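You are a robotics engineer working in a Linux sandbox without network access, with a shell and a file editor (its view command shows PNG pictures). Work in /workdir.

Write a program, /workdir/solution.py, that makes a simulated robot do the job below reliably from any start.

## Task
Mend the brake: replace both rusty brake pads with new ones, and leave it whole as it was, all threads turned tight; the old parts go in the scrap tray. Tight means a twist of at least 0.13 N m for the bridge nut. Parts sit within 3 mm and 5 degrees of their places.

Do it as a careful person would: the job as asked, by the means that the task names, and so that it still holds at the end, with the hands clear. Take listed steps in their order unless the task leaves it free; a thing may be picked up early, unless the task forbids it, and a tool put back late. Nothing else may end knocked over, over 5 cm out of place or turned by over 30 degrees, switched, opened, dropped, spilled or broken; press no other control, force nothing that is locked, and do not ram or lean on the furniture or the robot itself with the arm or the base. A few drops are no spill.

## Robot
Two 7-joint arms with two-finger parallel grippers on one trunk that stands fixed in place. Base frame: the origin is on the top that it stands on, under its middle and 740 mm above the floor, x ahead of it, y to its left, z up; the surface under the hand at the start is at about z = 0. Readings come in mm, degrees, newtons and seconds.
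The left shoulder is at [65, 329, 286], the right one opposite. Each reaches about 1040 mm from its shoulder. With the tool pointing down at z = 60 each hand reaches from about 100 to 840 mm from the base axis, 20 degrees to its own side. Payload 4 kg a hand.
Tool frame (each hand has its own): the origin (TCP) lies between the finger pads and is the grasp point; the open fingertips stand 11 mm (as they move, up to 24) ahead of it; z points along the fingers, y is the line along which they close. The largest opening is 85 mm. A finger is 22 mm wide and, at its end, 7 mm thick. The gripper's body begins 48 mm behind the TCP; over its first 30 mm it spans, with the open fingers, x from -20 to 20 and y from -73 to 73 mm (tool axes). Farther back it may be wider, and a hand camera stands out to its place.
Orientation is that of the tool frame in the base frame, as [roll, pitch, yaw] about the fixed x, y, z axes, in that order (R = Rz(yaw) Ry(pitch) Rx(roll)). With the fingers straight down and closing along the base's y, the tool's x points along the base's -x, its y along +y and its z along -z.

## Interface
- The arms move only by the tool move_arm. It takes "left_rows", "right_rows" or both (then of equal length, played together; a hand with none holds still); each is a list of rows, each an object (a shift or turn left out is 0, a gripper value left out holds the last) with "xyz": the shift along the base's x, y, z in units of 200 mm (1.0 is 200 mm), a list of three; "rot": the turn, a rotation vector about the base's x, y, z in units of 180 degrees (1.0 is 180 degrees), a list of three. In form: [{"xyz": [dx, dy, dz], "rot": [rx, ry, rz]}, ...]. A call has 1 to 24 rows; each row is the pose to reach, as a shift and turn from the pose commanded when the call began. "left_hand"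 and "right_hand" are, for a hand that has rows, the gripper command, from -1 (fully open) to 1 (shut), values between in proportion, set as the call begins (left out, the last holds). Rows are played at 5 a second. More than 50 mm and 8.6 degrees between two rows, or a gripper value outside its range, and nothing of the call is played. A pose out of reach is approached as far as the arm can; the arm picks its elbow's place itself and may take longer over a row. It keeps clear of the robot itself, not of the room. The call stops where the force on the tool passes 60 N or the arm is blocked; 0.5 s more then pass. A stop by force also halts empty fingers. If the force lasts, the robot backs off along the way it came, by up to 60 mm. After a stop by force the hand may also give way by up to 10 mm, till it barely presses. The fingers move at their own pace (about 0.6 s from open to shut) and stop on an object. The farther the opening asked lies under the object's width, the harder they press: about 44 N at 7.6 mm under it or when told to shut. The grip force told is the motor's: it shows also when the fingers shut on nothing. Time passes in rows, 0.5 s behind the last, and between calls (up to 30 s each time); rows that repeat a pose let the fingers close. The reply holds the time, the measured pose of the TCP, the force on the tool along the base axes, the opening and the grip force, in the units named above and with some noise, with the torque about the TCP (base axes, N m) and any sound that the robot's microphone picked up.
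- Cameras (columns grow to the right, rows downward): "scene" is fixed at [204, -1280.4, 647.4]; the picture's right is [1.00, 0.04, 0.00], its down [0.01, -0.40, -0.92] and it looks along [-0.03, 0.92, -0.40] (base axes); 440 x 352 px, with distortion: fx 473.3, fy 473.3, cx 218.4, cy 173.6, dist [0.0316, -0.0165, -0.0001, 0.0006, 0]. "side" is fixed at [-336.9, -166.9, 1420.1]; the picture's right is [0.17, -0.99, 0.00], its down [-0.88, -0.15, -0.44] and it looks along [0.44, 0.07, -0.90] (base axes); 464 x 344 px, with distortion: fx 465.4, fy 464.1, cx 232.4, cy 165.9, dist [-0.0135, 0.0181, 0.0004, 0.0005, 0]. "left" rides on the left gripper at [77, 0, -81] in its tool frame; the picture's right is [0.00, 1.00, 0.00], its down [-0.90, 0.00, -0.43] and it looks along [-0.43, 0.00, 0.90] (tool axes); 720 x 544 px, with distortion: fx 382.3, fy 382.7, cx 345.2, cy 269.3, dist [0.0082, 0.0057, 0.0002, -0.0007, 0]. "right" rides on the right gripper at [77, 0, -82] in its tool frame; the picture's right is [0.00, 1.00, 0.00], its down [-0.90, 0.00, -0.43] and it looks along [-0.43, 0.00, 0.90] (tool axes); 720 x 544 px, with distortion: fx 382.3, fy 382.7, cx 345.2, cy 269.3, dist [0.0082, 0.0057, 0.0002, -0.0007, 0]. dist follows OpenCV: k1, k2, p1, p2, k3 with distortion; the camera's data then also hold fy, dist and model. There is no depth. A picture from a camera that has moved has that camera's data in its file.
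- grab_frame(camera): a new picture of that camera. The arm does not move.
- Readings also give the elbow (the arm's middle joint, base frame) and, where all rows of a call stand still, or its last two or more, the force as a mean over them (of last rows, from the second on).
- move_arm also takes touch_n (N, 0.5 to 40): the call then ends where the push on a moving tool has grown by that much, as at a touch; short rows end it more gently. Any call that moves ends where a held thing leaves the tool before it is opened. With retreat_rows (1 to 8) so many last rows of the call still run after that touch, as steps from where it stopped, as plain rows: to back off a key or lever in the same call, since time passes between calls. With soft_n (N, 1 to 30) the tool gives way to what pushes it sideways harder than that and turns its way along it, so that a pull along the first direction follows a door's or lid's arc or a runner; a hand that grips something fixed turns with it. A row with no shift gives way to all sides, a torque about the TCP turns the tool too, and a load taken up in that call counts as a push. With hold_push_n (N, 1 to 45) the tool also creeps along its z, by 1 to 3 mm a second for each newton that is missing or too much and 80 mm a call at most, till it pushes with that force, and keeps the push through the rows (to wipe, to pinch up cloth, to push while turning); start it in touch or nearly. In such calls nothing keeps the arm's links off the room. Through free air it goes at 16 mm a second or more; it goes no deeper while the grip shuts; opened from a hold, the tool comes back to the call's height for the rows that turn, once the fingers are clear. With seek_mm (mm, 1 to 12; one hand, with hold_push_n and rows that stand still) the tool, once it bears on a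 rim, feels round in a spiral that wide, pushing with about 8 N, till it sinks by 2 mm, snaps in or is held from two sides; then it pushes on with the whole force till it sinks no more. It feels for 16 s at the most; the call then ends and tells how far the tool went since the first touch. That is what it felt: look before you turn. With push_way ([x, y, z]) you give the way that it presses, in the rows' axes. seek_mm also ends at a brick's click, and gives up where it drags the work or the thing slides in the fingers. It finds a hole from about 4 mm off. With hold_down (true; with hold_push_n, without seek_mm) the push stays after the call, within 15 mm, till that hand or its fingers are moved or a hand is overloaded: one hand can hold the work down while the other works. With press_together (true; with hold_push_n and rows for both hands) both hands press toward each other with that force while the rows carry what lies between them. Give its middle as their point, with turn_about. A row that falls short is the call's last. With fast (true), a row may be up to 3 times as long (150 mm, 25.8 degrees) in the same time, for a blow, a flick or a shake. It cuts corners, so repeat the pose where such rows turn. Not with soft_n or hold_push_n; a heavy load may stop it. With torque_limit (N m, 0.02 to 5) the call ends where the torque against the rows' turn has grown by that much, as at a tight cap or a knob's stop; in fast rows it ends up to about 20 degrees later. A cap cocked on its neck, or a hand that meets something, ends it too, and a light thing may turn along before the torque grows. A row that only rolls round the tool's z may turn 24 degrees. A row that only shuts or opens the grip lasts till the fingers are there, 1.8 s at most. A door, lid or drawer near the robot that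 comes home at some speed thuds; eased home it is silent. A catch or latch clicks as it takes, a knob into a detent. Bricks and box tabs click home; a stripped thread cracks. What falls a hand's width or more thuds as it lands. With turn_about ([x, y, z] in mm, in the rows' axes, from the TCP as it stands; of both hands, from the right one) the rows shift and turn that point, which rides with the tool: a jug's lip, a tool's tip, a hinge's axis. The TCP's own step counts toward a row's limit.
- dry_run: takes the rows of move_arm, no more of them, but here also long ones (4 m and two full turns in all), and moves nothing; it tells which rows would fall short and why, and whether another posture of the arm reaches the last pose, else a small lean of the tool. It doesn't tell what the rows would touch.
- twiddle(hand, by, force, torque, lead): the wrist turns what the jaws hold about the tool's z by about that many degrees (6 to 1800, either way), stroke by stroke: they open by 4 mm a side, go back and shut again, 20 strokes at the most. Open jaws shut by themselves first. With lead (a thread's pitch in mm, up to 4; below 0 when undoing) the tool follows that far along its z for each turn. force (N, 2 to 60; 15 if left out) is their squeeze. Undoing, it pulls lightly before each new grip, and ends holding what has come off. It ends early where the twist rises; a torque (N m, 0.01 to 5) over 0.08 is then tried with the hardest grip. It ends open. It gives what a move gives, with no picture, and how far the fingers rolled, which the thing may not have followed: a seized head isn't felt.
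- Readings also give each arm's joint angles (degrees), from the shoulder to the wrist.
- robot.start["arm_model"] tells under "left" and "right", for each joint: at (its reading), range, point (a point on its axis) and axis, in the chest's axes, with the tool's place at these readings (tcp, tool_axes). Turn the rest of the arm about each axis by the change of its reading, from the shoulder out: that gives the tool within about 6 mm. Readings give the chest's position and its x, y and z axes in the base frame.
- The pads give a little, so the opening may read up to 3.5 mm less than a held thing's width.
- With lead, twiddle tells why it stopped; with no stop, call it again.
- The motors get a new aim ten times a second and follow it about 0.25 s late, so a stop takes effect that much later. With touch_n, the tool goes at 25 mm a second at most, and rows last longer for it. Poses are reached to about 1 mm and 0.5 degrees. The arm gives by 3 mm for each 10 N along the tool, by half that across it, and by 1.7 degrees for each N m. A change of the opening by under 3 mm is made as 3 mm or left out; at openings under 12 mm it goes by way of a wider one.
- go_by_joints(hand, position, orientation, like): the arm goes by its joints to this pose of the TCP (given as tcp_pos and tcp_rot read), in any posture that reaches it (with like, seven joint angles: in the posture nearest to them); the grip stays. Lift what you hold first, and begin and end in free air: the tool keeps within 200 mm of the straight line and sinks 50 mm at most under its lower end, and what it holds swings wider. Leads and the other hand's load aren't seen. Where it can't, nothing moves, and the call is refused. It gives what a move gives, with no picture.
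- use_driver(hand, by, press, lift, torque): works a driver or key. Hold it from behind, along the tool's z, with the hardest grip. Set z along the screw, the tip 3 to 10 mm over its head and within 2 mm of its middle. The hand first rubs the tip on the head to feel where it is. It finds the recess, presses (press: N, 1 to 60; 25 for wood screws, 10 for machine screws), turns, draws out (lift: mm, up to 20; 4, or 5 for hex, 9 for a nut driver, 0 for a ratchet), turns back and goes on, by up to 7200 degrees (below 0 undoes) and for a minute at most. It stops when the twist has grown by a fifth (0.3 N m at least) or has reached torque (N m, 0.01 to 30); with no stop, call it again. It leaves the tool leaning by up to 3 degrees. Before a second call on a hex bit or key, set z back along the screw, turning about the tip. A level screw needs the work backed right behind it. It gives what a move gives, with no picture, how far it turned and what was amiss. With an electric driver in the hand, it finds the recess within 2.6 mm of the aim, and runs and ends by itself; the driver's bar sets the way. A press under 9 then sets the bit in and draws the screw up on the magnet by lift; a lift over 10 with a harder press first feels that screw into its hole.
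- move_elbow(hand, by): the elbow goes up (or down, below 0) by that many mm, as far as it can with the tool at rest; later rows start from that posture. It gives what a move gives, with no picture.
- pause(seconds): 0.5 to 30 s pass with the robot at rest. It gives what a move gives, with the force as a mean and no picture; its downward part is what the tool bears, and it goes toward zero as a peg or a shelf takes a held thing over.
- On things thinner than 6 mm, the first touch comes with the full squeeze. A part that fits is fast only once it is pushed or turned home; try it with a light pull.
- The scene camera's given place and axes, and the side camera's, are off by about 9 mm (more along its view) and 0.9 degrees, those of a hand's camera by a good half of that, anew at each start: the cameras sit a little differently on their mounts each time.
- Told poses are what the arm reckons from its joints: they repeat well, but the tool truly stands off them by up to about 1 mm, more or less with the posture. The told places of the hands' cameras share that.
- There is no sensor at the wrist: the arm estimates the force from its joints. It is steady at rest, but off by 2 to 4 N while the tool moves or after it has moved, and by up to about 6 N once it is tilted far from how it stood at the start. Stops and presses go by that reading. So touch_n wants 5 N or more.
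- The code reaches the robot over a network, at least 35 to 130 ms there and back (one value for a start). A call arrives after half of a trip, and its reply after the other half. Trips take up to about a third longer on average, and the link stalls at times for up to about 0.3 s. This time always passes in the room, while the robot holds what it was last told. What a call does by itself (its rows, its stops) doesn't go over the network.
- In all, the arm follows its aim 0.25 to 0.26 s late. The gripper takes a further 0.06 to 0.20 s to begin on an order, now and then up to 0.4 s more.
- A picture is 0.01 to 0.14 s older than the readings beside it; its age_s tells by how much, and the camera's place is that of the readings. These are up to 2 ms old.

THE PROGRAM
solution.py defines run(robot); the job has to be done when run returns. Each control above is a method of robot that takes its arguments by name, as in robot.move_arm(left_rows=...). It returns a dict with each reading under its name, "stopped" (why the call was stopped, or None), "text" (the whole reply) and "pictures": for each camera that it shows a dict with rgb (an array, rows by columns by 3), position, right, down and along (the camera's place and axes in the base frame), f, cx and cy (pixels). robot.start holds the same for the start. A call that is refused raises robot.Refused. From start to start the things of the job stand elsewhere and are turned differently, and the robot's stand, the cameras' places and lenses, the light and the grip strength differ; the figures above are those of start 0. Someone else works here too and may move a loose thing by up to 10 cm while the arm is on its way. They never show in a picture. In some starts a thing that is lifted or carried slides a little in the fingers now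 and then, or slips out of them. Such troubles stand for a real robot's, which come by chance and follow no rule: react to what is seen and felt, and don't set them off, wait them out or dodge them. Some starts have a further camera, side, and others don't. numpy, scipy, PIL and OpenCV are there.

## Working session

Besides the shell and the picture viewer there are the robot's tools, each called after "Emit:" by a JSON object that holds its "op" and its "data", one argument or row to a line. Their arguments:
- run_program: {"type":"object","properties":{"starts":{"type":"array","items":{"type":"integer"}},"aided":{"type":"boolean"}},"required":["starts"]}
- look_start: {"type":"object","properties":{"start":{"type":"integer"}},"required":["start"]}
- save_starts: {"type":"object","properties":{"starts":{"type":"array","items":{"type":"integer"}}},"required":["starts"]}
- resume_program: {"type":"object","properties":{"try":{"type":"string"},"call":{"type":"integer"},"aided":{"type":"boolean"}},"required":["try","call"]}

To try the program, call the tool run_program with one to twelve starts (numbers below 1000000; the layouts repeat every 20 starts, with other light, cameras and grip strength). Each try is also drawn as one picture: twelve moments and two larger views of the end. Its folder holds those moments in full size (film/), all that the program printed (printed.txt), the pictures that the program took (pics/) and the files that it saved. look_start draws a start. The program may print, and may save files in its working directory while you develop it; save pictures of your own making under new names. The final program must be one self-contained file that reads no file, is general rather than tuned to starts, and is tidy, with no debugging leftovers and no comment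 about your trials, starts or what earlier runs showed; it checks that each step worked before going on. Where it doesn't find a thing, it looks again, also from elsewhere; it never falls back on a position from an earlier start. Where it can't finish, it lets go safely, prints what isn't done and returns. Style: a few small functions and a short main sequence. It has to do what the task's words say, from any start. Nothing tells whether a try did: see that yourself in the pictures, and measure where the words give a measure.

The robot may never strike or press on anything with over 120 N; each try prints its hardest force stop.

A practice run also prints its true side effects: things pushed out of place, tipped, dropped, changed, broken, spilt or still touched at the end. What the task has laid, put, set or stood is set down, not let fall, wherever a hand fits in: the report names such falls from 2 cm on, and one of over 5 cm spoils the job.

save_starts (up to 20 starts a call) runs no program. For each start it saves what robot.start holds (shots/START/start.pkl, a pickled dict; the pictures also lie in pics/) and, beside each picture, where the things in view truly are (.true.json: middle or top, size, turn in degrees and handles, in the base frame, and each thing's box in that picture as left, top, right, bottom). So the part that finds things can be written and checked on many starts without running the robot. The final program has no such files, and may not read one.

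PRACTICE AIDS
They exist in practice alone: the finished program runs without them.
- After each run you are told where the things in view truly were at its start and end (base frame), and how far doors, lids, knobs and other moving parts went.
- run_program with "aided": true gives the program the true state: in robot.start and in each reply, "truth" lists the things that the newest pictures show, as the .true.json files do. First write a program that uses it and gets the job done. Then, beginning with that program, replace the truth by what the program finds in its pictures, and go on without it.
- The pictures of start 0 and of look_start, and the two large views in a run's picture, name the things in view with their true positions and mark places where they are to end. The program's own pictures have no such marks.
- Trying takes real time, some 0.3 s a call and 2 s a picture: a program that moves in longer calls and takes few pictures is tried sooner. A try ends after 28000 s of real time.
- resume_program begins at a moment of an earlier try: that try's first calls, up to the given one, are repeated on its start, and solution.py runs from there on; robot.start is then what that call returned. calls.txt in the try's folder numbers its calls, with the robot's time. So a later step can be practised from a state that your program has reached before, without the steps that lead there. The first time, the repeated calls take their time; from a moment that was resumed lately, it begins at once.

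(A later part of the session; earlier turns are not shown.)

View /workdir/v/p.png

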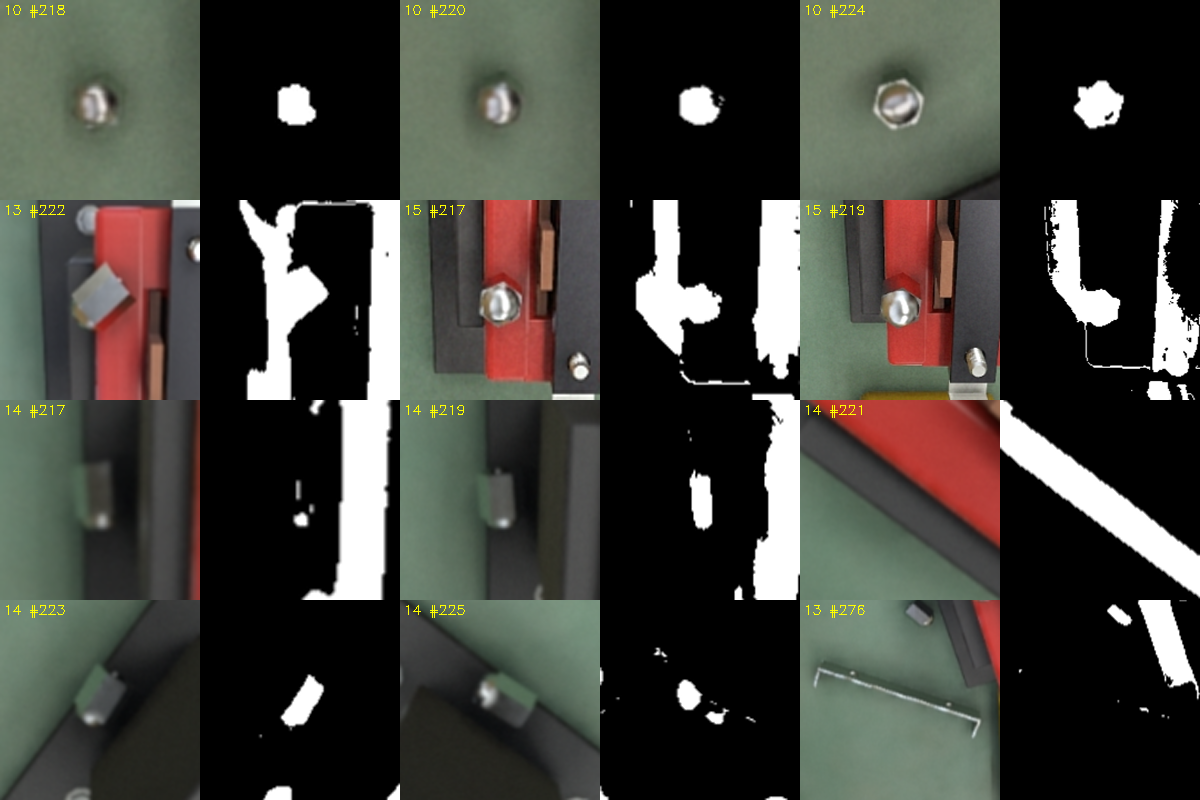

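```bash
cd /workdir && ls -la && ls src src_v1 && cat build.sh && wc -l src/* && cat src/a_geom.py src/b_shapes.py
```

```text
total 272
drwxr-xr-x  9 agent agent  4096 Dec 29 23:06 .
drwxr-xr-x 22 root  root   4096 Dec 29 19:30 ..
-rw-r--r--  1 agent agent 12576 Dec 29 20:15 aided.py
-rw-r--r--  1 agent agent   226 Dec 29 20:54 build.sh
-rw-r--r--  1 agent agent  4172 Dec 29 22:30 collect_tail.py
-rw-r--r--  1 agent agent   467 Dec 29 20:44 crop.py
-rw-r--r--  1 agent agent  6981 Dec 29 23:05 dev.py
-rw-r--r--  1 agent agent   859 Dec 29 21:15 ev.py
-rw-r--r--  1 agent agent 43658 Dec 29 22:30 final.py
-rw-r--r--  1 agent agent  2492 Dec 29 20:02 lib0.py
-rw-r--r--  1 agent agent  5272 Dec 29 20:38 lib1.py
-rw-r--r--  1 agent agent   523 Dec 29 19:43 mont.py
drwxr-xr-x  2 agent agent  4096 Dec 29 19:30 pics
-rw-r--r--  1 agent agent   156 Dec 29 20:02 pr.sh
-rw-r--r--  1 agent agent  2039 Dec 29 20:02 probe1.py
-rw-r--r--  1 agent agent  1511 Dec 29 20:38 probe2.py
drwxr-xr-x 52 agent agent  4096 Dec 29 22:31 runs
drwxr-xr-x 22 agent agent  4096 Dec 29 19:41 shots
-rw-r--r--  1 agent agent   352 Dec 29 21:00 showfit.py
-rw-r--r--  1 agent agent   686 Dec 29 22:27 slips.py
-rw-r--r--  1 agent agent 52536 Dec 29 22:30 solution.py
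drwxr-xr-x  2 agent agent  4096 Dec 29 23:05 src
drwxr-xr-x  2 agent agent  4096 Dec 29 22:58 src_v1
drwxr-xr-x  3 agent agent  4096 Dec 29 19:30 start0
-rw-r--r--  1 agent agent  1361 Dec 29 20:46 t1.py
-rw-r--r--  1 agent agent  2044 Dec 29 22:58 t10.py
-rw-r--r--  1 agent agent   513 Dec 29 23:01 t11.py
-rw-r--r--  1 agent agent  2296 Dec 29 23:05 t12.py
-rw-r--r--  1 agent agent   842 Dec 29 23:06 t13.py
-rw-r--r--  1 agent agent  2442 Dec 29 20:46 t2.py
-rw-r--r--  1 agent agent  1327 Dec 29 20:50 t3.py
-rw-r--r--  1 agent agent  1027 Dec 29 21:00 t4.py
-rw-r--r--  1 agent agent  1457 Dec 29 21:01 t5.py
-rw-r--r--  1 agent agent   586 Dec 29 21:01 t6.py
-rw-r--r--  1 agent agent  1628 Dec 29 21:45 t7.py
-rw-r--r--  1 agent agent   801 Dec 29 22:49 t8.py
-rw-r--r--  1 agent agent  1172 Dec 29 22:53 t9.py
-rw-r--r--  1 agent agent   824 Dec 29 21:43 tq.py
-rw-r--r--  1 agent agent   211 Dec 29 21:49 tr.sh
drwxr-xr-x  2 agent agent  4096 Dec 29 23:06 v
src:
a_geom.py
b_shapes.py
c_fit.py
d_find.py
e_arm.py
f_bench.py
z_dev.py

src_v1:
a_geom.py
b_shapes.py
c_fit.py
d_find.py
e_arm.py
f_job.py
z_dev.py
cd /workdir; cat src/[a-f]_*.py > final.py; if [ "$1" = final ]; then cp final.py solution.py; else cat final.py src/z_dev.py > solution.py; fi; python3 -c "import ast;ast.parse(open('solution.py').read())"; wc -l solution.py
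   80 src/a_geom.py
  169 src/b_shapes.py
  141 src/c_fit.py
   89 src/d_find.py
  167 src/e_arm.py
  220 src/f_bench.py
   69 src/z_dev.py
  935 total
"""Mend the brake: strip the caliper, swap both pads, and build it up again.

Lengths are in mm and angles in degrees. Poses are 4 x 4 matrices. The brake's
frame lies on the table between the studs, x along the bridge, y toward the
bracket. A part's frame lies in the middle of its underside.
"""
import itertools
from collections import namedtuple

import cv2
import numpy as np
from scipy.ndimage import map_coordinates
from scipy.spatial import ConvexHull
from scipy.spatial.transform import Rotation

inv, norm = np.linalg.inv, np.linalg.norm


class Trouble(Exception):
    """A step did not work."""


class Missing(Trouble):
    """A thing was sought everywhere in vain."""


# ---------------------------------------------------------------- poses

def wrap(angle, period=360):
    return (angle + period / 2) % period - period / 2


def moved(step):
    """The pose for a shift and a rotation vector, six numbers."""
    pose = np.eye(4)
    pose[:3, :3] = cv2.Rodrigues(np.radians(np.array(step[3:], float)))[0]
    pose[:3, 3] = step[:3]
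    return pose


def step_of(pose):
    return np.r_[pose[:3, 3], Rotation.from_matrix(pose[:3, :3]).as_rotvec(degrees=True)]


def at(x=0, y=0, z=0, yaw=0):
    return moved((x, y, z, 0, 0, yaw))


def tool(x, y, z, heading=0, lean=0):
    """The tool pointing down, its camera toward heading, leaning about its closing line."""
    return at(x, y, z, heading) @ moved((0, 0, 0, 180, 0, 0)) @ moved((0, 0, 0, 0, lean, 0))


def nudged(pose, frame, step):
    """The pose after a step that is given in another frame's axes."""
    return frame @ moved(step) @ inv(frame) @ pose


def above(pose, height):
    return at(z=height) @ pose


def yaw_of(pose):
    return np.degrees(np.arctan2(pose[1, 0], pose[0, 0]))


def heading_of(pose):
    return np.degrees(np.arctan2(pose[0, 1], -pose[1, 1]))


def lean_of(pose):
    return np.degrees(np.arccos(min(1, abs(pose[2, 2]))))


def apart(a, b):
    return norm(a[:2, 3] - b[:2, 3])


def place(pose, points):
    return np.asarray(points, float) @ pose[:3, :3].T + pose[:3, 3]


# ---------------------------------------------------------------- shapes

TINTS = {'red': (1, -.5, -.5), 'blue': (-.8, 0, .8), 'yellow': (.4, .4, -.8),
         'black': (-.4, -.4, -.4), 'not red': (-1, .5, .5)}


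class Solid:
    """A convex piece. If it is drawn, its outline is sought where its tint falls off, or else at any edge."""

    def __init__(self, points, colour=None, drawn=True):
        self.points, self.colour, self.drawn = np.array(points, float), colour, drawn
        self.tint = TINTS.get(colour, (0, 0, 0))
        self.flat = np.ptp(self.points, axis=0).min() == 0
        self.planes = None if self.flat else np.unique(ConvexHull(self.points).equations.round(4), axis=0)

    def holds_any(self, points):
        return not self.flat and (points @ self.planes[:, :3].T + self.planes[:, 3] < -1).all(1).any()


def box(xs, ys, zs):
    return list(itertools.product(xs, ys, zs))


def ring(radius, z, x=0, y=0, sides=20):
    return [(x + radius * np.cos(a), y + radius * np.sin(a), z) for a in np.arange(sides) * 2 * np.pi / sides]


def corners(shape):
    return np.vstack([solid.points for solid in shape])


def gripper_shape(opening):
    w = opening / 2
    tip = np.sqrt(57.15 ** 2 - (w - 5) ** 2) - 32.1
    return [Solid(np.array(points) * (1, side, 1)) for side in (-1, 1) for points in (
        box((-11, 11), (w, w + 7), (tip, tip - 38)) + box((-8, 8), [w + 16], (tip - 8, tip - 38)),
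        box((-14, 14), (w + 2, w + 25), [tip - 33]) + box((-20, 20), (5, 75), [-60]))]


def hand_points(opening):
    """Points all over the fingers, the camera and the wrist."""
    pieces = [solid.points for solid in gripper_shape(opening)]
    pieces += [box((55, 100), (-25, 25), (-115, -70)), box((-45, 45), (-60, 60), (-360, -85))]
    return np.vstack([np.linspace(a, b, 4) for piece in pieces for a, b in itertools.combinations(piece, 2)])


def pad_shape(colour):
    return [Solid(box((-30, 30), (-7, -2), (0, 40)), colour), Solid(box((-12, 12), (-7, -2), (40, 68)), colour),
            Solid(box((-27, 27), (-2, 7), (2, 38)))]


WRIST = (0, 0, -309)
STUDS = (-47, 47)
STAND = [Solid(box((-61.5, 61.5), (-41.3, 41.3), (104, 153.8)), 'red'),
         Solid(box((-30.8, 30.8), (-19.6, 19.6), [154]), 'not red'),
         Solid(box((-110.2, 110.2), (-70.2, 80.2), (0, 7.5)), 'black'),
         Solid(box((-41, 41), (42, 56), (0, 140)), 'black', drawn=False),
         Solid(box((-72, 72), (-5, 5), (25, 125)), 'steel', drawn=False),
         *[Solid(ring(7, 7, x, 46, 8) + ring(7, 14, x, 46, 8), 'steel', drawn=False) for x in (-56, 56)],
         *[Solid(ring(4, 154, x) + ring(4, 179, x) + ring(3.3, 180, x), 'steel') for x in STUDS]]
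BRIDGE = [Solid(box((-62, 62), (-11, 11), (0, 12)), 'black'), *[Solid(ring(5, 12, x)) for x in STUDS]]
CLIP = [Solid(box((-78, 78), (-10, 10), (0, 2)), 'steel'),
        *[Solid(box((s * 76, s * 78), (-10, 10), (0, 20)), 'steel') for s in (-1, 1)],
        *[Solid(ring(5, 2, x)) for x in STUDS]]
NUT = [Solid(ring(9.9, 0, sides=6) + ring(9.9, 19, sides=6)), Solid(box((-4.95, 4.95), [8.6], (0, 19)), 'steel'),
       Solid(ring(9.9, 19, sides=6)),
       Solid(ring(7, 19, sides=12) + ring(5.5, 22, sides=12) + ring(2, 24, sides=12), 'steel', drawn=False)]
TRAY = [Solid([p for x, y, _ in box((-75, 75), (-55, 55), [0])
               for p in ring(10, 35, x, y, 8) + ring(5, 0, x, y, 8)], 'yellow')]
TRAY_WALLS = [Solid(box(xs, ys, (0, 35))) for s in (-1, 1)
              for xs, ys in (((s * 79, s * 85), (-65, 65)), ((-85, 85), (s * 59, s * 65)))]

NUT_SEATS = [at(x, 0, 168) for x in STUDS]
PAD_SEATS = [at(0, -12, 111), at(0, 12, 111, 180)]
CLIP_SEAT, BRIDGE_SEAT = at(z=154), at(z=156)
THREAD = 7.5
FLOORS = (0, 4, 8, 22, 154)


# ---------------------------------------------------------------- parts, and the ways to hold them

Hold = namedtuple('Hold', 'pose width')
Rest = namedtuple('Rest', 'pose period holds')
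ACROSS, ALONG = (0, 180), (90, 270)
LEANS, SLANTS = (0, -15, 15, -30, 30), (0, -20, 20, -40, 40, -50, 50)
PLAY = 12


def holds(x, y, floor, width, headings, leans=(0,)):
    """Tool poses with the fingertips at x and y and their lowest corner at the height floor."""
    return [Hold(tool(x, y, floor + 11 * (np.cos(slant) + abs(np.sin(slant))), heading, lean) @ at(z=-13), width)
            for heading in headings for lean, slant in zip(leans, np.radians(leans))]


class Part:
    """A thing of the job. It lies on the table (no holder), sits on the stand, or rides in a hand.

    Its rests are the ways in which it can lie, upright first. Each is given by its roll, the turn
    after which it looks the same again, and the holds that take it there.
    """

    def __init__(self, name, colour, shape, *rests, body=None):
        self.name, self.colour, self.shape, self.body = name, colour, shape, body or shape
        self.holder, self.offset, self.seat, self.known, self.rests = None, None, None, False, []
        for roll, period, grips in rests:
            pose = moved((0, 0, 0, roll, 0, 0))
            _, ys, zs = place(pose, corners(shape[:3])).T
            pose = at(0, -(ys.min() + ys.max()) / 2 * (roll != 0), -zs.min()) @ pose
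            self.rests.append(Rest(pose, period, [Hold(inv(pose) @ hold.pose, hold.width) for hold in grips]))
        self.movable = bool(self.rests[0].holds)

    @property
    def pose(self):
        return self.offset if self.holder is None else self.holder.pose @ self.offset

    def put(self, pose, holder=None):
        self.holder, self.offset, self.known = holder, pose if holder is None else inv(holder.pose) @ pose, True

    def lose(self):
        self.put(self.pose)
        self.known = False

    def rest_of(self, pose):
        return max(self.rests, key=lambda rest: rest.pose[2, :3] @ pose[2, :3])

    @property
    def rest(self):
        return self.rest_of(self.pose)

    @property
    def upright(self):
        return self.rest is self.rests[0]

    def base(self, pose):
        """The level frame right under the part in this pose."""
        under = pose @ inv(self.rest_of(pose).pose)
        return at(*under[:3, 3], yaw_of(under))

    def either_way(self, pose):
        """This pose and, unless that is the same, the one turned end for end about the part's main piece."""
        middle = at(*place(pose, corners(self.shape[:2]).mean(0)))
        return [pose, nudged(pose, middle, (0, 0, 0, 0, 0, 180))][:1 + (self.rest_of(pose).period == 360)]

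    def turns(self, pose):
        """All poses in which the upright part looks as it does in this one."""
        return [pose @ at(yaw=yaw) for yaw in range(0, 360, self.rests[0].period)]


def make_nut():
    lying = holds(0, -8, 2, 19.8, ALONG, SLANTS) + holds(0, -2.5, 2, 24, ACROSS, LEANS)
    return Part('bridge nut', 'steel', NUT, (0, 60, holds(0, 0, 3.5, 17, range(0, 360, 60))), (90, 360, lying))


def make_bridge():
    return Part('bridge', 'black', BRIDGE, (0, 180, holds(-27, 0, 2, 22, [0]) + holds(27, 0, 2, 22, [180])),
                (90, 180, holds(0, 0, 4, 12, ACROSS)))


def make_clip():
    return Part('clip', 'steel', CLIP, (0, 180, holds(-74, 0, 1.3, 20, [0]) + holds(74, 0, 1.3, 20, [180])),
                (90, 360, holds(0, 9, 4, 2, ACROSS)), (180, 180, holds(0, 0, 8, 20, ACROSS)))


def make_pad(name, colour):
    standing = holds(0, -4.5, 47, 5, ACROSS, LEANS) + holds(0, -4.5, 47, 24, ALONG, LEANS)
    return Part(name, colour, pad_shape(colour), (0, 360, standing),
                (90, 360, holds(0, -26, 1.2, 24, ALONG, SLANTS)), (-90, 360, holds(0, 26, 2, 24, ALONG, SLANTS)))
```

```bash
cd /workdir && cat src/c_fit.py src/d_find.py
```

```text
# ---------------------------------------------------------------- fitting shapes to pictures

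class View:
    """A picture of a hand camera, with the tool's pose and the things that may hide others."""

    def __init__(self, picture, arm):
        self.rgb = cv2.GaussianBlur(picture['rgb'].astype(np.float32), (0, 0), 0.8)
        self.focus = np.array([picture['f'], picture.get('fy', picture['f'])])
        self.centre = np.array([picture['cx'], picture['cy']])
        self.dist = np.array(picture.get('dist', np.zeros(5)), float)
        self.arm, self.tool = arm, arm.pose
        self.hiders, self.masks = [(gripper_shape(arm.opening), self.tool)], None

    @property
    def camera(self):
        return self.tool @ self.arm.mount

    def project(self, points, camera=None):
        p = place(inv(self.camera if camera is None else camera), points)
        x, y = p[:, :2].T / np.maximum(p[:, 2], 1)
        k1, k2, p1, p2 = self.dist[:4]
        rr = np.minimum(x * x + y * y, 4)
        gain = 1 + k1 * rr + k2 * rr * rr + 2 * (p1 * y + p2 * x)
        return np.c_[x * gain + p2 * rr, y * gain + p1 * rr] * self.focus + self.centre

    def on_level(self, pixels, z):
        """Where the rays through these pixels meet the height z."""
        matrix = np.c_[np.diag([*self.focus, 0])[:, :2], [*self.centre, 1]]
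        flat = cv2.undistortPoints(np.array(pixels, float).reshape(-1, 1, 2), matrix, self.dist)[:, 0]
        rays, eye = np.c_[flat, np.ones(len(flat))] @ self.camera[:3, :3].T, self.camera[:3, 3]
        return eye + rays * ((z - eye[2]) / np.minimum(rays[:, 2], -1e-3))[:, None]

    def shows(self, pixels, margin=3):
        return np.all((pixels > margin) & (pixels < np.array(self.rgb.shape[1::-1]) - 1 - margin), axis=-1)

    def colours(self, pixels):
        where = np.moveaxis(pixels, -1, 0)[::-1]
        return np.stack([map_coordinates(self.rgb[..., c], where, order=1, mode='nearest') for c in range(3)], -1)

    def mask(self, colour):
        self.masks = self.masks or colour_masks(self.rgb)
        return self.masks[colour]

    def hidden(self, points, solids, pose, margin):
        points, eye = place(inv(pose), points), place(inv(pose), self.camera[:3, 3])
        result = np.zeros(len(points), bool)
        for planes in (s.planes for s in solids if not s.flat):
            start = points @ planes[:, :3].T + planes[:, 3] - margin
            slope = (eye - points) @ planes[:, :3].T + 1e-9
            enter = np.where(slope < 0, -start / slope, 0).max(1).clip(0)
            result |= enter < np.where(slope > 0, -start / slope, 1).min(1).clip(None, 1)
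        return result

    def outline(self, shape, pose):
        """The shape's visible outline: points in its own frame, outward normals in the picture, tints."""
        found = []
        for solid in (s for s in shape if s.drawn):
            pixels = self.project(place(pose, solid.points))
            loop = cv2.convexHull(pixels.astype(np.float32), returnPoints=False)[:, 0]
            sides = np.roll(pixels[loop], -1, 0) - pixels[loop]
            lengths = norm(sides, axis=1) + 1e-9
            count = int(np.clip(lengths.sum() / 3, 8, 160))
            along = (np.arange(count) + .5) * lengths.sum() / count
            i = np.searchsorted(lengths.cumsum(), along)
            share = ((lengths.cumsum()[i] - along) / lengths[i])[:, None]
            points = solid.points[loop[i]] * share + solid.points[np.roll(loop, -1)[i]] * (1 - share)
            world = place(pose, points)
            seen = self.shows(self.project(world))
            seen &= ~self.hidden(world, [s for s in shape if s is not solid], pose, -.2 if solid.flat else .2)
            nearer = world + (self.camera[:3, 3] - world) * .015
            for solids, where in self.hiders:
                seen &= ~self.hidden(nearer, solids, where, .8)
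            normals = sides[i][:, ::-1] * (1, -1) / lengths[i, None]
            found.append(np.c_[points, normals, np.tile(solid.tint, (count, 1))][seen])
        return np.split(np.vstack(found), (3, 5), axis=1)

    def contrast(self, pixels, normals, tints, gap=1.0):
        """How sharply the tint falls off across the outline at these pixels."""
        fall = self.colours(pixels - gap * normals) - self.colours(pixels + gap * normals)
        return np.where(tints.any(-1), (fall * tints).sum(-1), norm(fall, axis=-1) * .6)

    def edges(self, shape, pose, reach):
        """Outline points with the edge found within reach pixels of each, and how clear it is."""
        points, normals, tints = self.outline(shape, pose)
        offsets = np.arange(-reach - .5, reach + .6, .5)
        pixels = self.project(place(pose, points))
        rise = self.contrast(pixels[:, None] + offsets[:, None] * normals[:, None], normals[:, None], tints[:, None])
        before, here, after = rise[:, :-2], rise[:, 1:-1], rise[:, 2:]
        clear = np.where((here >= before) & (here > after), saturate(here), 0)
        i, k = np.arange(len(points)), (clear * np.exp(-.5 * (offsets[1:-1] / reach) ** 2)).argmax(1)
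        shift = offsets[k + 1] + (.25 * (after - before) / (2 * here - before - after + 1e-6))[i, k].clip(-.25, .25)
        return points, normals, pixels + shift[:, None] * normals, clear[i, k]


def saturate(contrast):
    return np.maximum(contrast - 4, 0) / (np.maximum(contrast - 4, 0) + 8)


def sweep(view, shape, pose, frame, spans):
    """The pose, within these spans of the frame's axes, whose outline lies best on edges."""
    points, normals, tints = (a[::1 + len(a) // 120] for a in view.outline(shape, pose))
    if len(points) < 8:
        return pose
    pixels, spans = view.project(place(pose, points)), np.array(spans)
    free = np.flatnonzero(spans)
    rates = np.array([view.project(place(nudged(pose, frame, np.eye(6)[k]), points)) - pixels for k in free])
    counts = (np.abs(rates).mean(1).max(1) * spans[free] / 1.5).clip(1, 8).astype(int)
    steps = np.array(list(itertools.product(*[np.linspace(-1, 1, 2 * n + 1) for n in counts])))
    scores = saturate(view.contrast(pixels + np.tensordot(steps * spans[free], rates, 1), normals, tints, 1.5))
    best = np.zeros(6)
    best[free] = steps[(scores.mean(1) - .03 * (steps ** 2).sum(1)).argmax()]
    return nudged(pose, frame, best * spans)


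def fit(views, shape, pose, frame, spread, mount_spread=(0,) * 6, starts=None):
    """Refine a pose, and the camera's mount if asked; give the share of its outline that lies on edges, and it."""
    arm = views[0].arm
    scale, origin, mount = np.r_[spread, mount_spread], pose, arm.mount
    free, state = np.flatnonzero(scale), np.zeros(12)

    def misses(state):
        where, camera = nudged(origin, frame, state[:6]), mount @ moved(state[6:])
        return np.concatenate([((view.project(place(where, points), view.tool @ camera) - edge) * normals).sum(1)
                               for view, (points, normals, edge, _) in zip(views, matches)])

    for reach in (4, 4, 3, 2):
        matches = [view.edges(shape, start, reach) for view, start in zip(views, starts or [pose] * len(views))]
        clear = np.concatenate([match[3] for match in matches])
        if len(clear) < 12:
            return 0., pose
        miss, change = misses(state), np.zeros(len(free))
        rates = np.array([(misses(state + .05 * np.eye(12)[k]) - miss) / .05 for k in free]).T
        for width in np.geomspace(40 if starts else reach, reach / 4, 7):
            weighted = rates.T * clear / (1 + ((miss + rates @ change) / width) ** 2) ** 2 / 4
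            change = -np.linalg.solve(weighted @ rates + np.diag(scale[free] ** -2.),
                                      weighted @ miss + state[free] / scale[free] ** 2)
        state[free] += change
        pose, arm.mount, starts = nudged(origin, frame, state[:6]), mount @ moved(state[6:]), None
    return np.sum((np.abs(misses(state)) < 1) & (clear > .3)) / (len(clear) + 10), pose


# ---------------------------------------------------------------- finding things by their colour

def colour_masks(rgb):
    """The pixels of each colour. Green is the table's; steel is grey that stands out from what is round it."""
    rgb = cv2.GaussianBlur(rgb, (0, 0), 1) + 2
    around = cv2.medianBlur(rgb.clip(1, 255).astype(np.uint8), 71).astype(np.float32)
    r, g, b = np.moveaxis(rgb / rgb[..., 1:2], -1, 0)
    light, gain = rgb[..., 1], rgb[..., 1] / around[..., 1]
    greenish = (r < .96) & (b < .98) & (light > 50)
    table = np.median(np.dstack([r, light, b])[greenish], 0) if greenish.sum() > 500 else (.86, 125, .85)
    redder, bluer = r - table[0], b - table[2]
    green = (.7 * redder + .3 * bluer < .075) & (np.abs(.3 * redder - .7 * bluer) < .15) & (light > 25)
    unlike = np.abs(r - around[..., 0] / around[..., 1]) > .07
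    return {'green': green,
            'red': (r > 1.47) & (np.abs(1 - b) < .13 * r) & (r * light > 45),
            'rust': (r > 1.27) & (r < 1.8) & (b > .64) & (b < .88),
            'blue': (r < .76 * b) & (b > 1.18) & (b * light > 35),
            'yellow': (b < .47) & (r < 1.67) & (light > 45),
            'black': ~green & (r < 1.25) & (light < .85 * table[1]),
            'steel': ~green & (r < 1.35) & (b > .6) & (b < 1.3) & ((gain > 1.3) | unlike & (gain > .7))}


def paint(canvas, polygons, value):
    for pixels in polygons:
        cv2.fillConvexPoly(canvas, cv2.convexHull((pixels * 16).astype(np.int32)), value, shift=4)
    return canvas


def stencil(view, part, pose, scale):
    """Weights that reward a part's colour on it and punish it round it, and their corner in the scaled picture."""
    eye = place(inv(pose), view.camera[:3, 3])
    solids = sorted(part.shape, key=lambda solid: -norm(solid.points.mean(0) - eye))
    hulls = [view.project(place(pose, solid.points)) * scale for solid in solids]
    own = np.vstack([hull for hull, solid in zip(hulls, solids) if solid.colour == part.colour])
    corner = np.floor(own.min(0)) - 6
    inside = np.zeros((own.max(0) - corner + 7).astype(int).clip(13, 200)[::-1], np.float32)
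    for hull, solid in zip(hulls, solids):
        paint(inside, [hull - corner], int(solid.colour == part.colour))
    rim = cv2.dilate(inside, np.ones((9, 9))) - cv2.dilate(inside, np.ones((3, 3)))
    return inside / max(inside.sum(), 1) - rim / max(rim.sum(), 1), corner.astype(int)


def patches(view, colour):
    """The mask of a colour, undecided on known things of that colour; the size and middle of each patch in it."""
    known = paint(np.zeros(view.rgb.shape[:2], np.uint8), [
        view.project(place(pose, solid.points)) for index, (shape, pose) in enumerate(view.hiders)
        for solid in shape if index == 0 or solid.colour == colour], 1)
    mask = np.where(cv2.dilate(known, np.ones((3, 3))), .5, view.mask(colour)).astype(np.float32)
    joined = cv2.morphologyEx((mask == 1).astype(np.uint8), cv2.MORPH_CLOSE, np.ones((5, 5)))
    _, _, stats, centres = cv2.connectedComponentsWithStats(joined)
    return mask, stats[1:], centres[1:]


def guesses(view, part, floor, wanted):
    """Rough poses of a part on a floor with their scores, one for each rest and each patch at a wanted place."""
    mask, stats, centres = patches(view, part.colour)
    points = corners([solid for solid in part.shape if solid.colour == part.colour])
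    middle, size, found = (points.min(0) + points.max(0)) / 2, np.ptp(points, axis=0).max(), []
    for rest, (stat, centre) in itertools.product(part.rests, zip(stats, centres)):
        level = floor + place(rest.pose, middle)[2]
        spot = view.on_level([centre], level)[0]
        span = size * view.focus[0] / norm(spot - view.camera[:3, 3])
        if not .3 < stat[2:4].max() / span < 3 or stat[4] < max(20, span ** 2 / 100) or not wanted(spot):
            continue
        scale = min(1, 80 / span)
        small = np.pad(cv2.resize(mask, None, fx=scale, fy=scale, interpolation=cv2.INTER_AREA), 400,
                       constant_values=.5)
        reach, tried = int(span * scale * .6), []
        for yaw in range(0, rest.period, 10 if size < 100 else 5):
            turn = at(z=floor, yaw=yaw) @ rest.pose
            pose = at(*(spot - place(turn, middle))[:2]) @ turn
            weights, corner = stencil(view, part, pose, scale)
            left, top = (corner + 400 - reach).clip(0, np.array(small.shape[::-1]) - 300)
            area = small[top:top + weights.shape[0] + 2 * reach, left:left + weights.shape[1] + 2 * reach]
            _, score, _, offset = cv2.minMaxLoc(cv2.matchTemplate(area, weights, cv2.TM_CCORR))
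            pixel = centre + (np.array(offset) - reach) / scale
            tried.append((score, at(*(view.on_level([pixel], level)[0] - spot)[:2]) @ pose))
        found.append(max(tried, key=lambda t: t[0]))
    return found


def cover(view, part, pose):
    """How well the part's colour in the picture agrees with this pose, from -1 to 1."""
    weights, corner = stencil(view, part, pose, 1)
    size = np.array(weights.shape[::-1])
    middle = tuple(corner + (size - 1) / 2)
    return (weights * cv2.getRectSubPix(patches(view, part.colour)[0], tuple(size), middle)).sum()
```

```bash
cd /workdir && cat src/e_arm.py src/f_bench.py
```

```text
# ---------------------------------------------------------------- moving an arm

CROSSING = 235


class Arm:
    def __init__(self, robot, side, readings):
        self.robot, self.side, self.readings = robot, side, readings
        self.sign = 1 if side == 'left' else -1
        self.shoulder = np.add(readings['arm_model'][side]['point'][1], readings['chest position'])
        picture, camera = readings['pictures'][side], np.eye(4)
        camera[:3] = np.column_stack([picture[key] for key in ('right', 'down', 'along', 'position')])
        self.mount = inv(self.pose) @ moved(step_of(camera))
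        self.calibrated, self.resting, self.load = False, False, None

    def read(self, name):
        return np.array(self.readings[f'{self.side}_{name}'], float)

    @property
    def pose(self):
        turn = Rotation.from_euler('xyz', self.read('tcp_rot'), degrees=True).as_rotvec(degrees=True)
        return moved(np.r_[self.read('tcp_pos'), turn])

    @property
    def opening(self):
        return float(self.read('gripper_width'))

    def look(self):
        return View(self.robot.grab_frame(camera=self.side)['pictures'][self.side], self)

    def bearing(self, pose):
        x, y = place(pose, WRIST)[:2] - self.shoulder[:2]
        return np.degrees(np.arctan2(y, x))

    def twist(self, pose):
        """How far the wrist is rolled from the middle of its range in this pose."""
        return wrap(heading_of(pose) - self.bearing(pose))

    def strain(self, pose):
        """How awkward a pose is for this arm; infinite where it is out of reach."""
        wrist, twist = place(pose, WRIST) - self.shoulder, abs(self.twist(pose))
        to_other = norm(place(pose, WRIST)[:2] - self.shoulder[:2] * (1, -1))
        if not 245 < norm(wrist) < 728 or norm(wrist[:2]) < 150 or to_other < 130:
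            return np.inf
        cramped = max(0, 270 - norm(wrist[:2])) + max(0, 220 - to_other)
        return max(0, norm(wrist) - 690) + cramped + max(twist / 20, twist - 115)

    def path(self, goals, stride=48, swing=8.2):
        """Poses along straight lines through the goals, turning the way that the wrist has room for."""
        start, poses = self.pose, []
        rolled = -self.sign * self.read('joint angles')[6]
        twist = rolled + wrap(self.twist(start) - rolled)
        for goal in goals:
            turn = wrap(heading_of(goal) - heading_of(start))
            twist += turn - wrap(self.bearing(goal) - self.bearing(start))
            if abs(twist) > 185 and (abs(turn) > 35 or apart(goal, start) > 60):
                turn, twist = turn - 360 * np.sign(twist), twist - 360 * np.sign(twist)
            shift, lean = goal[:3, 3] - start[:3, 3], step_of(at(yaw=-turn) @ goal @ inv(start))[3:]
            count = int(max(norm(shift) / stride, np.hypot(turn, norm(lean)) / swing)) + 1
            for share in np.arange(1, count + 1) / count:
                poses.append(at(yaw=turn * share) @ moved(np.r_[0, 0, 0, lean * share]) @ start)
                poses[-1][:3, 3] = start[:3, 3] + shift * share
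            start = goal
        return poses

    def steps_to(self, poses):
        here = self.pose
        return [np.r_[pose[:3, 3] - here[:3, 3], step_of(pose @ inv(here))[3:]] for pose in poses]

    def rows(self, steps):
        return {f'{self.side}_rows': [{'xyz': (s[:3] / 200).tolist(), 'rot': (s[3:] / 180).tolist()} for s in steps]}

    def play(self, steps, opening=None, **limits):
        """Play one call. Tells whether it was stopped; raises if the load is lost."""
        if opening is not None:
            limits[f'{self.side}_hand'] = float(np.clip(1 - 2 * opening / 85, -1, 1))
        width = self.opening
        try:
            self.readings.update(self.robot.move_arm(**self.rows(steps), **limits))
        except self.robot.Refused as refusal:
            raise Trouble(f'a move was refused: {refusal}')
        stopped = self.readings['stopped']
        if self.load and (self.opening < width / 2 or 'left the tool' in (stopped or '')):
            part, self.load = self.load, None
            part.lose()
            raise Trouble(f'the {part.name} slipped out of the fingers')
        return bool(stopped)

    def reaches(self, goals):
        rows = self.rows(self.steps_to(self.path(goals, 400, 60)))
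        try:
            return 'every row is in reach' in self.robot.dry_run(**rows)['text']
        except self.robot.Refused:
            return False

    def go(self, *goals, opening=None, slack=4):
        poses = self.path(goals)
        while poses:
            now, poses = poses[:21], poses[21:]
            stopped = self.play(self.steps_to(now), opening)
            miss = self.steps_to(now[-1:])[0]
            if stopped and slack < 10 or norm(miss[:3]) > slack or norm(miss[3:]) > slack:
                raise Trouble(f'the {self.side} arm did not get to {now[-1][:3, 3].round()}')

    def clear(self, pose, load=()):
        """This pose, raised where need be till the fingers and these points in them pass over all on the table."""
        lowest = place(pose, [(0, 0, 25), *load])[:, 2].min()
        return above(pose, max(0, CROSSING - lowest))

    def route(self, start, goal, load=()):
        """Up, across and down."""
        if apart(start, goal) < 15:
            return [goal]
        raised = [(self.clear(pose, load), pose) for pose in (start, goal)]
        return [high for high, pose in raised if high[2, 3] > pose[2, 3] + 2] + [goal]

    @property
    def load_points(self):
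        return place(self.load.offset, corners(self.load.shape)) if self.load else ()

    def travel(self, goal, opening=None):
        self.go(*self.route(self.pose, goal, self.load_points), opening=opening)

    def shift(self, rise=0., turn=0., stride=45, wait=0, hold=0, **options):
        """Move along and about the vertical, standing still for some rows before or after."""
        count = int(max(abs(rise) / stride, abs(turn) / 23.5)) + 1
        shares = [0] * wait + list(np.arange(1, count + 1) / count) + [1] * hold
        return self.play([share * np.array([0, 0, rise, 0, 0, turn]) for share in shares], **options)

    def feel_to(self, height, force, stride=4):
        """Move up or down to this height of the TCP, or till something stops it twice. Gives the way left."""
        for _ in range(5):
            before = self.pose[2, 3]
            self.shift(height - before, stride=max(stride, abs(height - before) / 23), touch_n=force)
            if abs(self.pose[2, 3] - height) < 1.5 or abs(self.pose[2, 3] - before) < 1:
                break
        return abs(height - self.pose[2, 3])

    def grip(self, opening):
        self.shift(opening=opening)
        return self.opening

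    def rise(self, height):
        if self.pose[2, 3] < height - 2:
            self.go(above(self.pose, height - self.pose[2, 3]), slack=60)

    def unwind(self):
        """Go by the joints to a plain posture, high over the table."""
        self.rise(380)
        try:
            self.readings.update(self.robot.go_by_joints(
                hand=self.side, position=[310, self.sign * 200, 450], orientation=[180, 0, -self.sign * 25],
                like=[30, 0, 0, 85, 0, 95, 0]))
        except self.robot.Refused as refusal:
            print(refusal)

    def fold(self, resting):
        """Swing the hand over its own shoulder, out of the other arm's way or back to the table."""
        way = [tool(x, self.sign * y, 460, self.sign * 40) for x, y in ((290, 220), (130, 400), (-150, 640))]
        if resting and not self.resting:
            self.unwind()
            self.go(*way, slack=200)
        elif self.resting and not resting:
            self.go(*way[1::-1], slack=200)
        self.resting = resting


# ---------------------------------------------------------------- the bench: knowing where things are

LEVEL = (3, 3, .5, 0, 0, 4)
GOOD = .45
CELL, MAP_CORNER, MAP_SIZE = 5, np.array([-200, -700]), (220, 280)


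def cells(points):
    """The row and column of each point on the map of the table."""
    return ((np.asarray(points)[..., :2] - MAP_CORNER) / CELL).round().astype(int).clip(0, np.subtract(MAP_SIZE, 1))


def best(found):
    return sorted(found, key=lambda item: -item[0])


class Bench:
    def __init__(self, robot):
        readings = dict(robot.start)
        self.arms = [Arm(robot, side, readings) for side in ('left', 'right')]
        self.stand = Part('brake', 'red', STAND, (0, 360, []))
        self.tray = Part('scrap tray', 'yellow', TRAY, (0, 180, []), body=TRAY_WALLS)
        self.nuts, self.bridge, self.clip = [make_nut(), make_nut()], make_bridge(), make_clip()
        self.old_pads = [make_pad('rusty pad', 'rust') for _ in range(2)]
        self.new_pads = [make_pad('new pad', 'blue') for _ in range(2)]
        self.parts = [self.stand, self.tray, self.bridge, self.clip, *self.nuts, *self.old_pads, *self.new_pads]
        self.bare = np.zeros(MAP_SIZE, bool)

    def others(self, part):
        return [p for p in self.parts if p.known and p is not part and (part.known or p.holder is not part)]

    def seat(self, part, seat):
        part.seat = seat
        part.put(self.stand.pose @ seat, self.stand)

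    def match(self, view, part, pose, spans=(5, 5, 0, 0, 0, 4), spread=LEVEL, frame=None):
        """Fit a part near a pose; gives how well it fits, and the pose."""
        view.hiders[1:] = [(p.body, p.pose) for p in self.others(part)]
        frame = part.base(pose) if frame is None else frame
        return fit([view], part.shape, sweep(view, part.shape, pose, frame, spans), frame, spread)

    def track(self, view, part):
        """Update the pose of a part from a view, if it still lies about where it did."""
        seated = part.holder is self.stand
        if seated:
            self.track(view, self.stand)
        if part.rest.period == 60:
            slack = .01 if seated else 4
            spans, spread = (slack, slack, 0, 0, 0, 10), (slack, slack, .4, 0, 0, 20)
            fits = [self.match(view, part, part.pose @ at(yaw=yaw), spans, spread) for yaw in (0, -20, 20)]
        elif seated:
            return
        else:
            fits = [self.match(view, part, pose) for pose in part.either_way(part.pose)]
        quality, pose = max(fits, key=lambda f: f[0] + cover(view, part, f[1]) / 2 + .03 * (f is fits[0]))
        if quality > GOOD:
            part.put(pose, part.holder)
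        elif not seated:
            part.lose()
            raise Trouble(f'the {part.name} is not where it was')

    def track_load(self, view):
        """Update how the carried part sits in the fingers, in which it may have slid down or drooped."""
        arm, part = self.arm, self.arm.load
        frame = at(*arm.pose[:3, 3], heading_of(arm.pose))
        lever = place(inv(frame) @ part.pose, corners(part.shape[:1]).mean(0))[0]
        loose = float(abs(lever) > 20)
        spans, spread = (2 * loose, 0, 2, 0, 4 * loose, 0), (loose, .3 * loose, 2, .3 * loose, 3 * loose, .3 * loose)
        fits = [self.match(view, part, nudged(part.pose, frame, (0, 0, -slide, 0, droop * np.sign(lever), 0)),
                           spans, spread, frame)
                for slide in (0, -4, 4, 8, 12, 16) for droop in (0, 8)[:1 + int(loose)]]
        quality, pose = max(fits, key=lambda f: f[0] + .1 * (f is fits[0]))
        if quality > GOOD:
            part.put(pose, arm)

    def search(self, view, part, near=(0, 0), reach=1000):
        """Look for a part near a place, on the table or on the caliper. Gives scores and poses, the best first."""
        def wanted(spot):
            on_stand = spot[2] < 154 or part.movable and norm(spot[:2] - self.stand.pose[:2, 3]) < 80
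            return on_stand and norm(spot[:2] - near[:2]) < reach

        view.hiders[1:] = [(p.body, p.pose) for p in self.others(part)]
        found = []
        for floor in (0, 154)[:1 + part.movable]:
            for score, guess in best(guesses(view, part, floor, wanted))[:8]:
                for pose in part.either_way(guess) if score > .2 else ():
                    quality, pose = self.match(view, part, pose, (5, 5, 0, 0, 0, 8), (3, 3, 5, 0, 0, 5))
                    found.append((quality + cover(view, part, pose), pose))
        return best(found)

    def measure(self, views, part, near):
        """Fit a part to two views, lying level on some floor or askew. Gives a score and the pose."""
        found = [(0, None)]
        for _, pose in self.search(views[0], part, near, 70)[:5]:
            starts = [pose, self.match(views[1], part, pose, (12, 12, 0, 0, 0, 0))[1]]
            tilt = 8 * (part.shape is not NUT and part.movable)
            askew = fit(views, part.shape, pose, part.base(pose), (5, 5, 20, tilt, tilt, 5), starts=starts)
            base = part.base(askew[1])
            base[2, 3] = min(FLOORS, key=lambda floor: abs(floor - base[2, 3])) * part.movable
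            level = fit(views, part.shape, base @ part.rest_of(pose).pose, base, (3, 3, 0, 0, 0, 4))
            quality, pose = level if level[0] > askew[0] - .08 else askew
            found.append((quality + np.mean([cover(view, part, pose) for view in views]), pose))
        return best(found)[0]

    def look_down(self, point, height):
        """A view from over a point of the table, or from as near to it as the arm gets with ease."""
        arm = self.arm
        for share in (0, .2, .4, .6, 1):
            x, y = point[:2] + share * (np.array([360, arm.sign * 70]) - point[:2])
            poses = [tool(x, y, height, yaw_of(self.stand.pose) + turn) for turn in (0, 180, 90, 270)]
            for cost, pose in best((-arm.strain(pose) - 10 * (i > 1), pose) for i, pose in enumerate(poses))[:2]:
                if cost > -50 and place(inv(pose), point)[0] < 60 and arm.reaches(arm.route(arm.pose, pose)):
                    arm.travel(pose, None if arm.load else 85)
                    return self.chart(arm.look())
        arm.unwind()
        return arm.look()

    def chart(self, view):
        """Note on the map where a view from high up shows bare table."""
        if view.tool[2, 3] > 350:
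            points = np.c_[np.argwhere(np.ones(MAP_SIZE)) * CELL + MAP_CORNER, np.zeros(self.bare.size)]
            ahead = place(inv(view.camera), points)[:, 2] > 100
            pixels = view.project(points)
            seen = ahead & view.shows(pixels) & ~view.hidden(points, *view.hiders[0], 2)
            self.bare[seen.reshape(MAP_SIZE)] = view.mask('green')[tuple(pixels[seen].astype(int).T[::-1])]
        return view

    def footprints(self, parts):
        outlines = [cells(place(p.pose, corners(p.shape)))[:, ::-1] for p in parts if p.known]
        return paint(np.zeros(MAP_SIZE, np.uint8), outlines, 1)

    def big_things(self):
        """The map of all that stands on the table or round it, leaving out small things."""
        _, labels, stats, _ = cv2.connectedComponentsWithStats((~self.bare).astype(np.uint8))
        return ~self.bare & (stats[labels, 4] > 250)

    def scan(self, part):
        """Look for a part where it was last, then from other places over the table, then with the other hand."""
        places = list(place(self.stand.pose, [(230, 0, 0), (-170, 80, 0), (0, 0, 0), (250, -100, 0), (-250, 220, 0),
                                              (0, 250, 0), (-100, -130, 0)]))
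        if part is self.tray:
            places.insert(0, places.pop(1))
        if part.offset is not None:
            places.insert(0, part.pose[:3, 3])
        aside, dismissed = 50 * self.stand.pose[:3, 1], []
        for arm, point in itertools.product([self.arm] if self.arm.load else self.arms_in_turn(), places):
            self.use(arm)
            for score, rough in self.search(self.look_down(point, 400), part)[:3]:
                if score > .65 and all(apart(rough, other) > 30 for other in dismissed):
                    near = part.base(rough)[:3, 3]
                    score, pose = self.measure([self.look_down(near + step, 290) for step in (aside, -aside)], part, near)
                    if score > 1:
                        return pose
                    dismissed.append(rough)

    def find(self, part):
        """Make sure of where a part is. One that fell from right over its seat is first felt for there."""
        if part.known:
            return
        seat = None if part.seat is None else self.stand.pose @ part.seat
        fell_home = seat is not None and apart(part.pose, seat) < 8 and part.pose[2, 3] > seat[2, 3] + 1
        pose = None if fell_home else self.scan(part)
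        if seat is not None and (pose is None or apart(pose, seat) < 4):
            self.seat(part, part.seat)
        elif pose is None:
            raise Missing(f'the {part.name} is nowhere to be seen')
        else:
            part.put(pose)

    def find_brake(self):
        for x, y, heading in ((290, 20, 0), (260, 0, -90), (250, -150, -45), (280, 180, -45)):
            self.arm.travel(tool(x, y, 450, heading), 85)
            for score, pose in self.search(self.arm.look(), self.stand)[:1]:
                if score > .85:
                    self.stand.put(pose)
                    for part, seat in zip([self.clip, self.bridge, *self.nuts, *self.old_pads],
                                          [CLIP_SEAT, BRIDGE_SEAT, *NUT_SEATS, *PAD_SEATS]):
                        self.seat(part, seat)
                    return
        raise Trouble('the brake is nowhere to be seen')

    def calibrate(self):
        """Learn how the hand's camera sits on its mount, from views of the brake all round."""
        arm, stand = self.arm, self.stand
        views, starts = [], []
        spots = sorted((stand.pose @ at(yaw=turn) @ tool(-25, 0, 275) for turn in range(0, 360, 90)), key=arm.strain)
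        spots = sorted(spots[:3], key=arm.twist, reverse=arm.twist(arm.pose) > 0)
        for spot in [above(spots[0], 110)] + spots:
            arm.travel(spot, 85)
            views.append(arm.look())
            views[-1].hiders[1:] = [(p.body, p.pose) for p in self.others(stand)]
            rough = sweep(views[-1], STAND, stand.pose, stand.pose, (16, 16, 0, 0, 0, 0))
            starts.append(self.match(views[-1], stand, rough, (4, 4, 0, 0, 0, 2), (5, 5, 6, 1, 1, 2),
                                     above(stand.pose, 154))[1])
        flat, told = at(*stand.pose[:2, 3], 0, yaw_of(stand.pose)), arm.mount
        quality, pose = fit(views, STAND, flat, flat, (20, 20, 0, 0, 0, 5), (5, 5, 6, 1, 1, 1), starts)
        if quality < .6:
            arm.mount = told
            raise Trouble(f'the views of the {arm.side} camera do not agree')
        stand.put(pose)
        arm.calibrated = True

    def arms_in_turn(self):
        return sorted(self.arms, key=lambda arm: arm is not self.arm)

    def use(self, arm):
        """Make this the working arm, the other resting."""
        other = self.arms[1 - self.arms.index(arm)]
        if arm.resting or not other.resting:
            other.fold(True)
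            self.arm = arm
            arm.fold(False)
            arm.unwind()
        if self.stand.offset is None:
            self.find_brake()
        if not arm.calibrated:
            self.calibrate()
```

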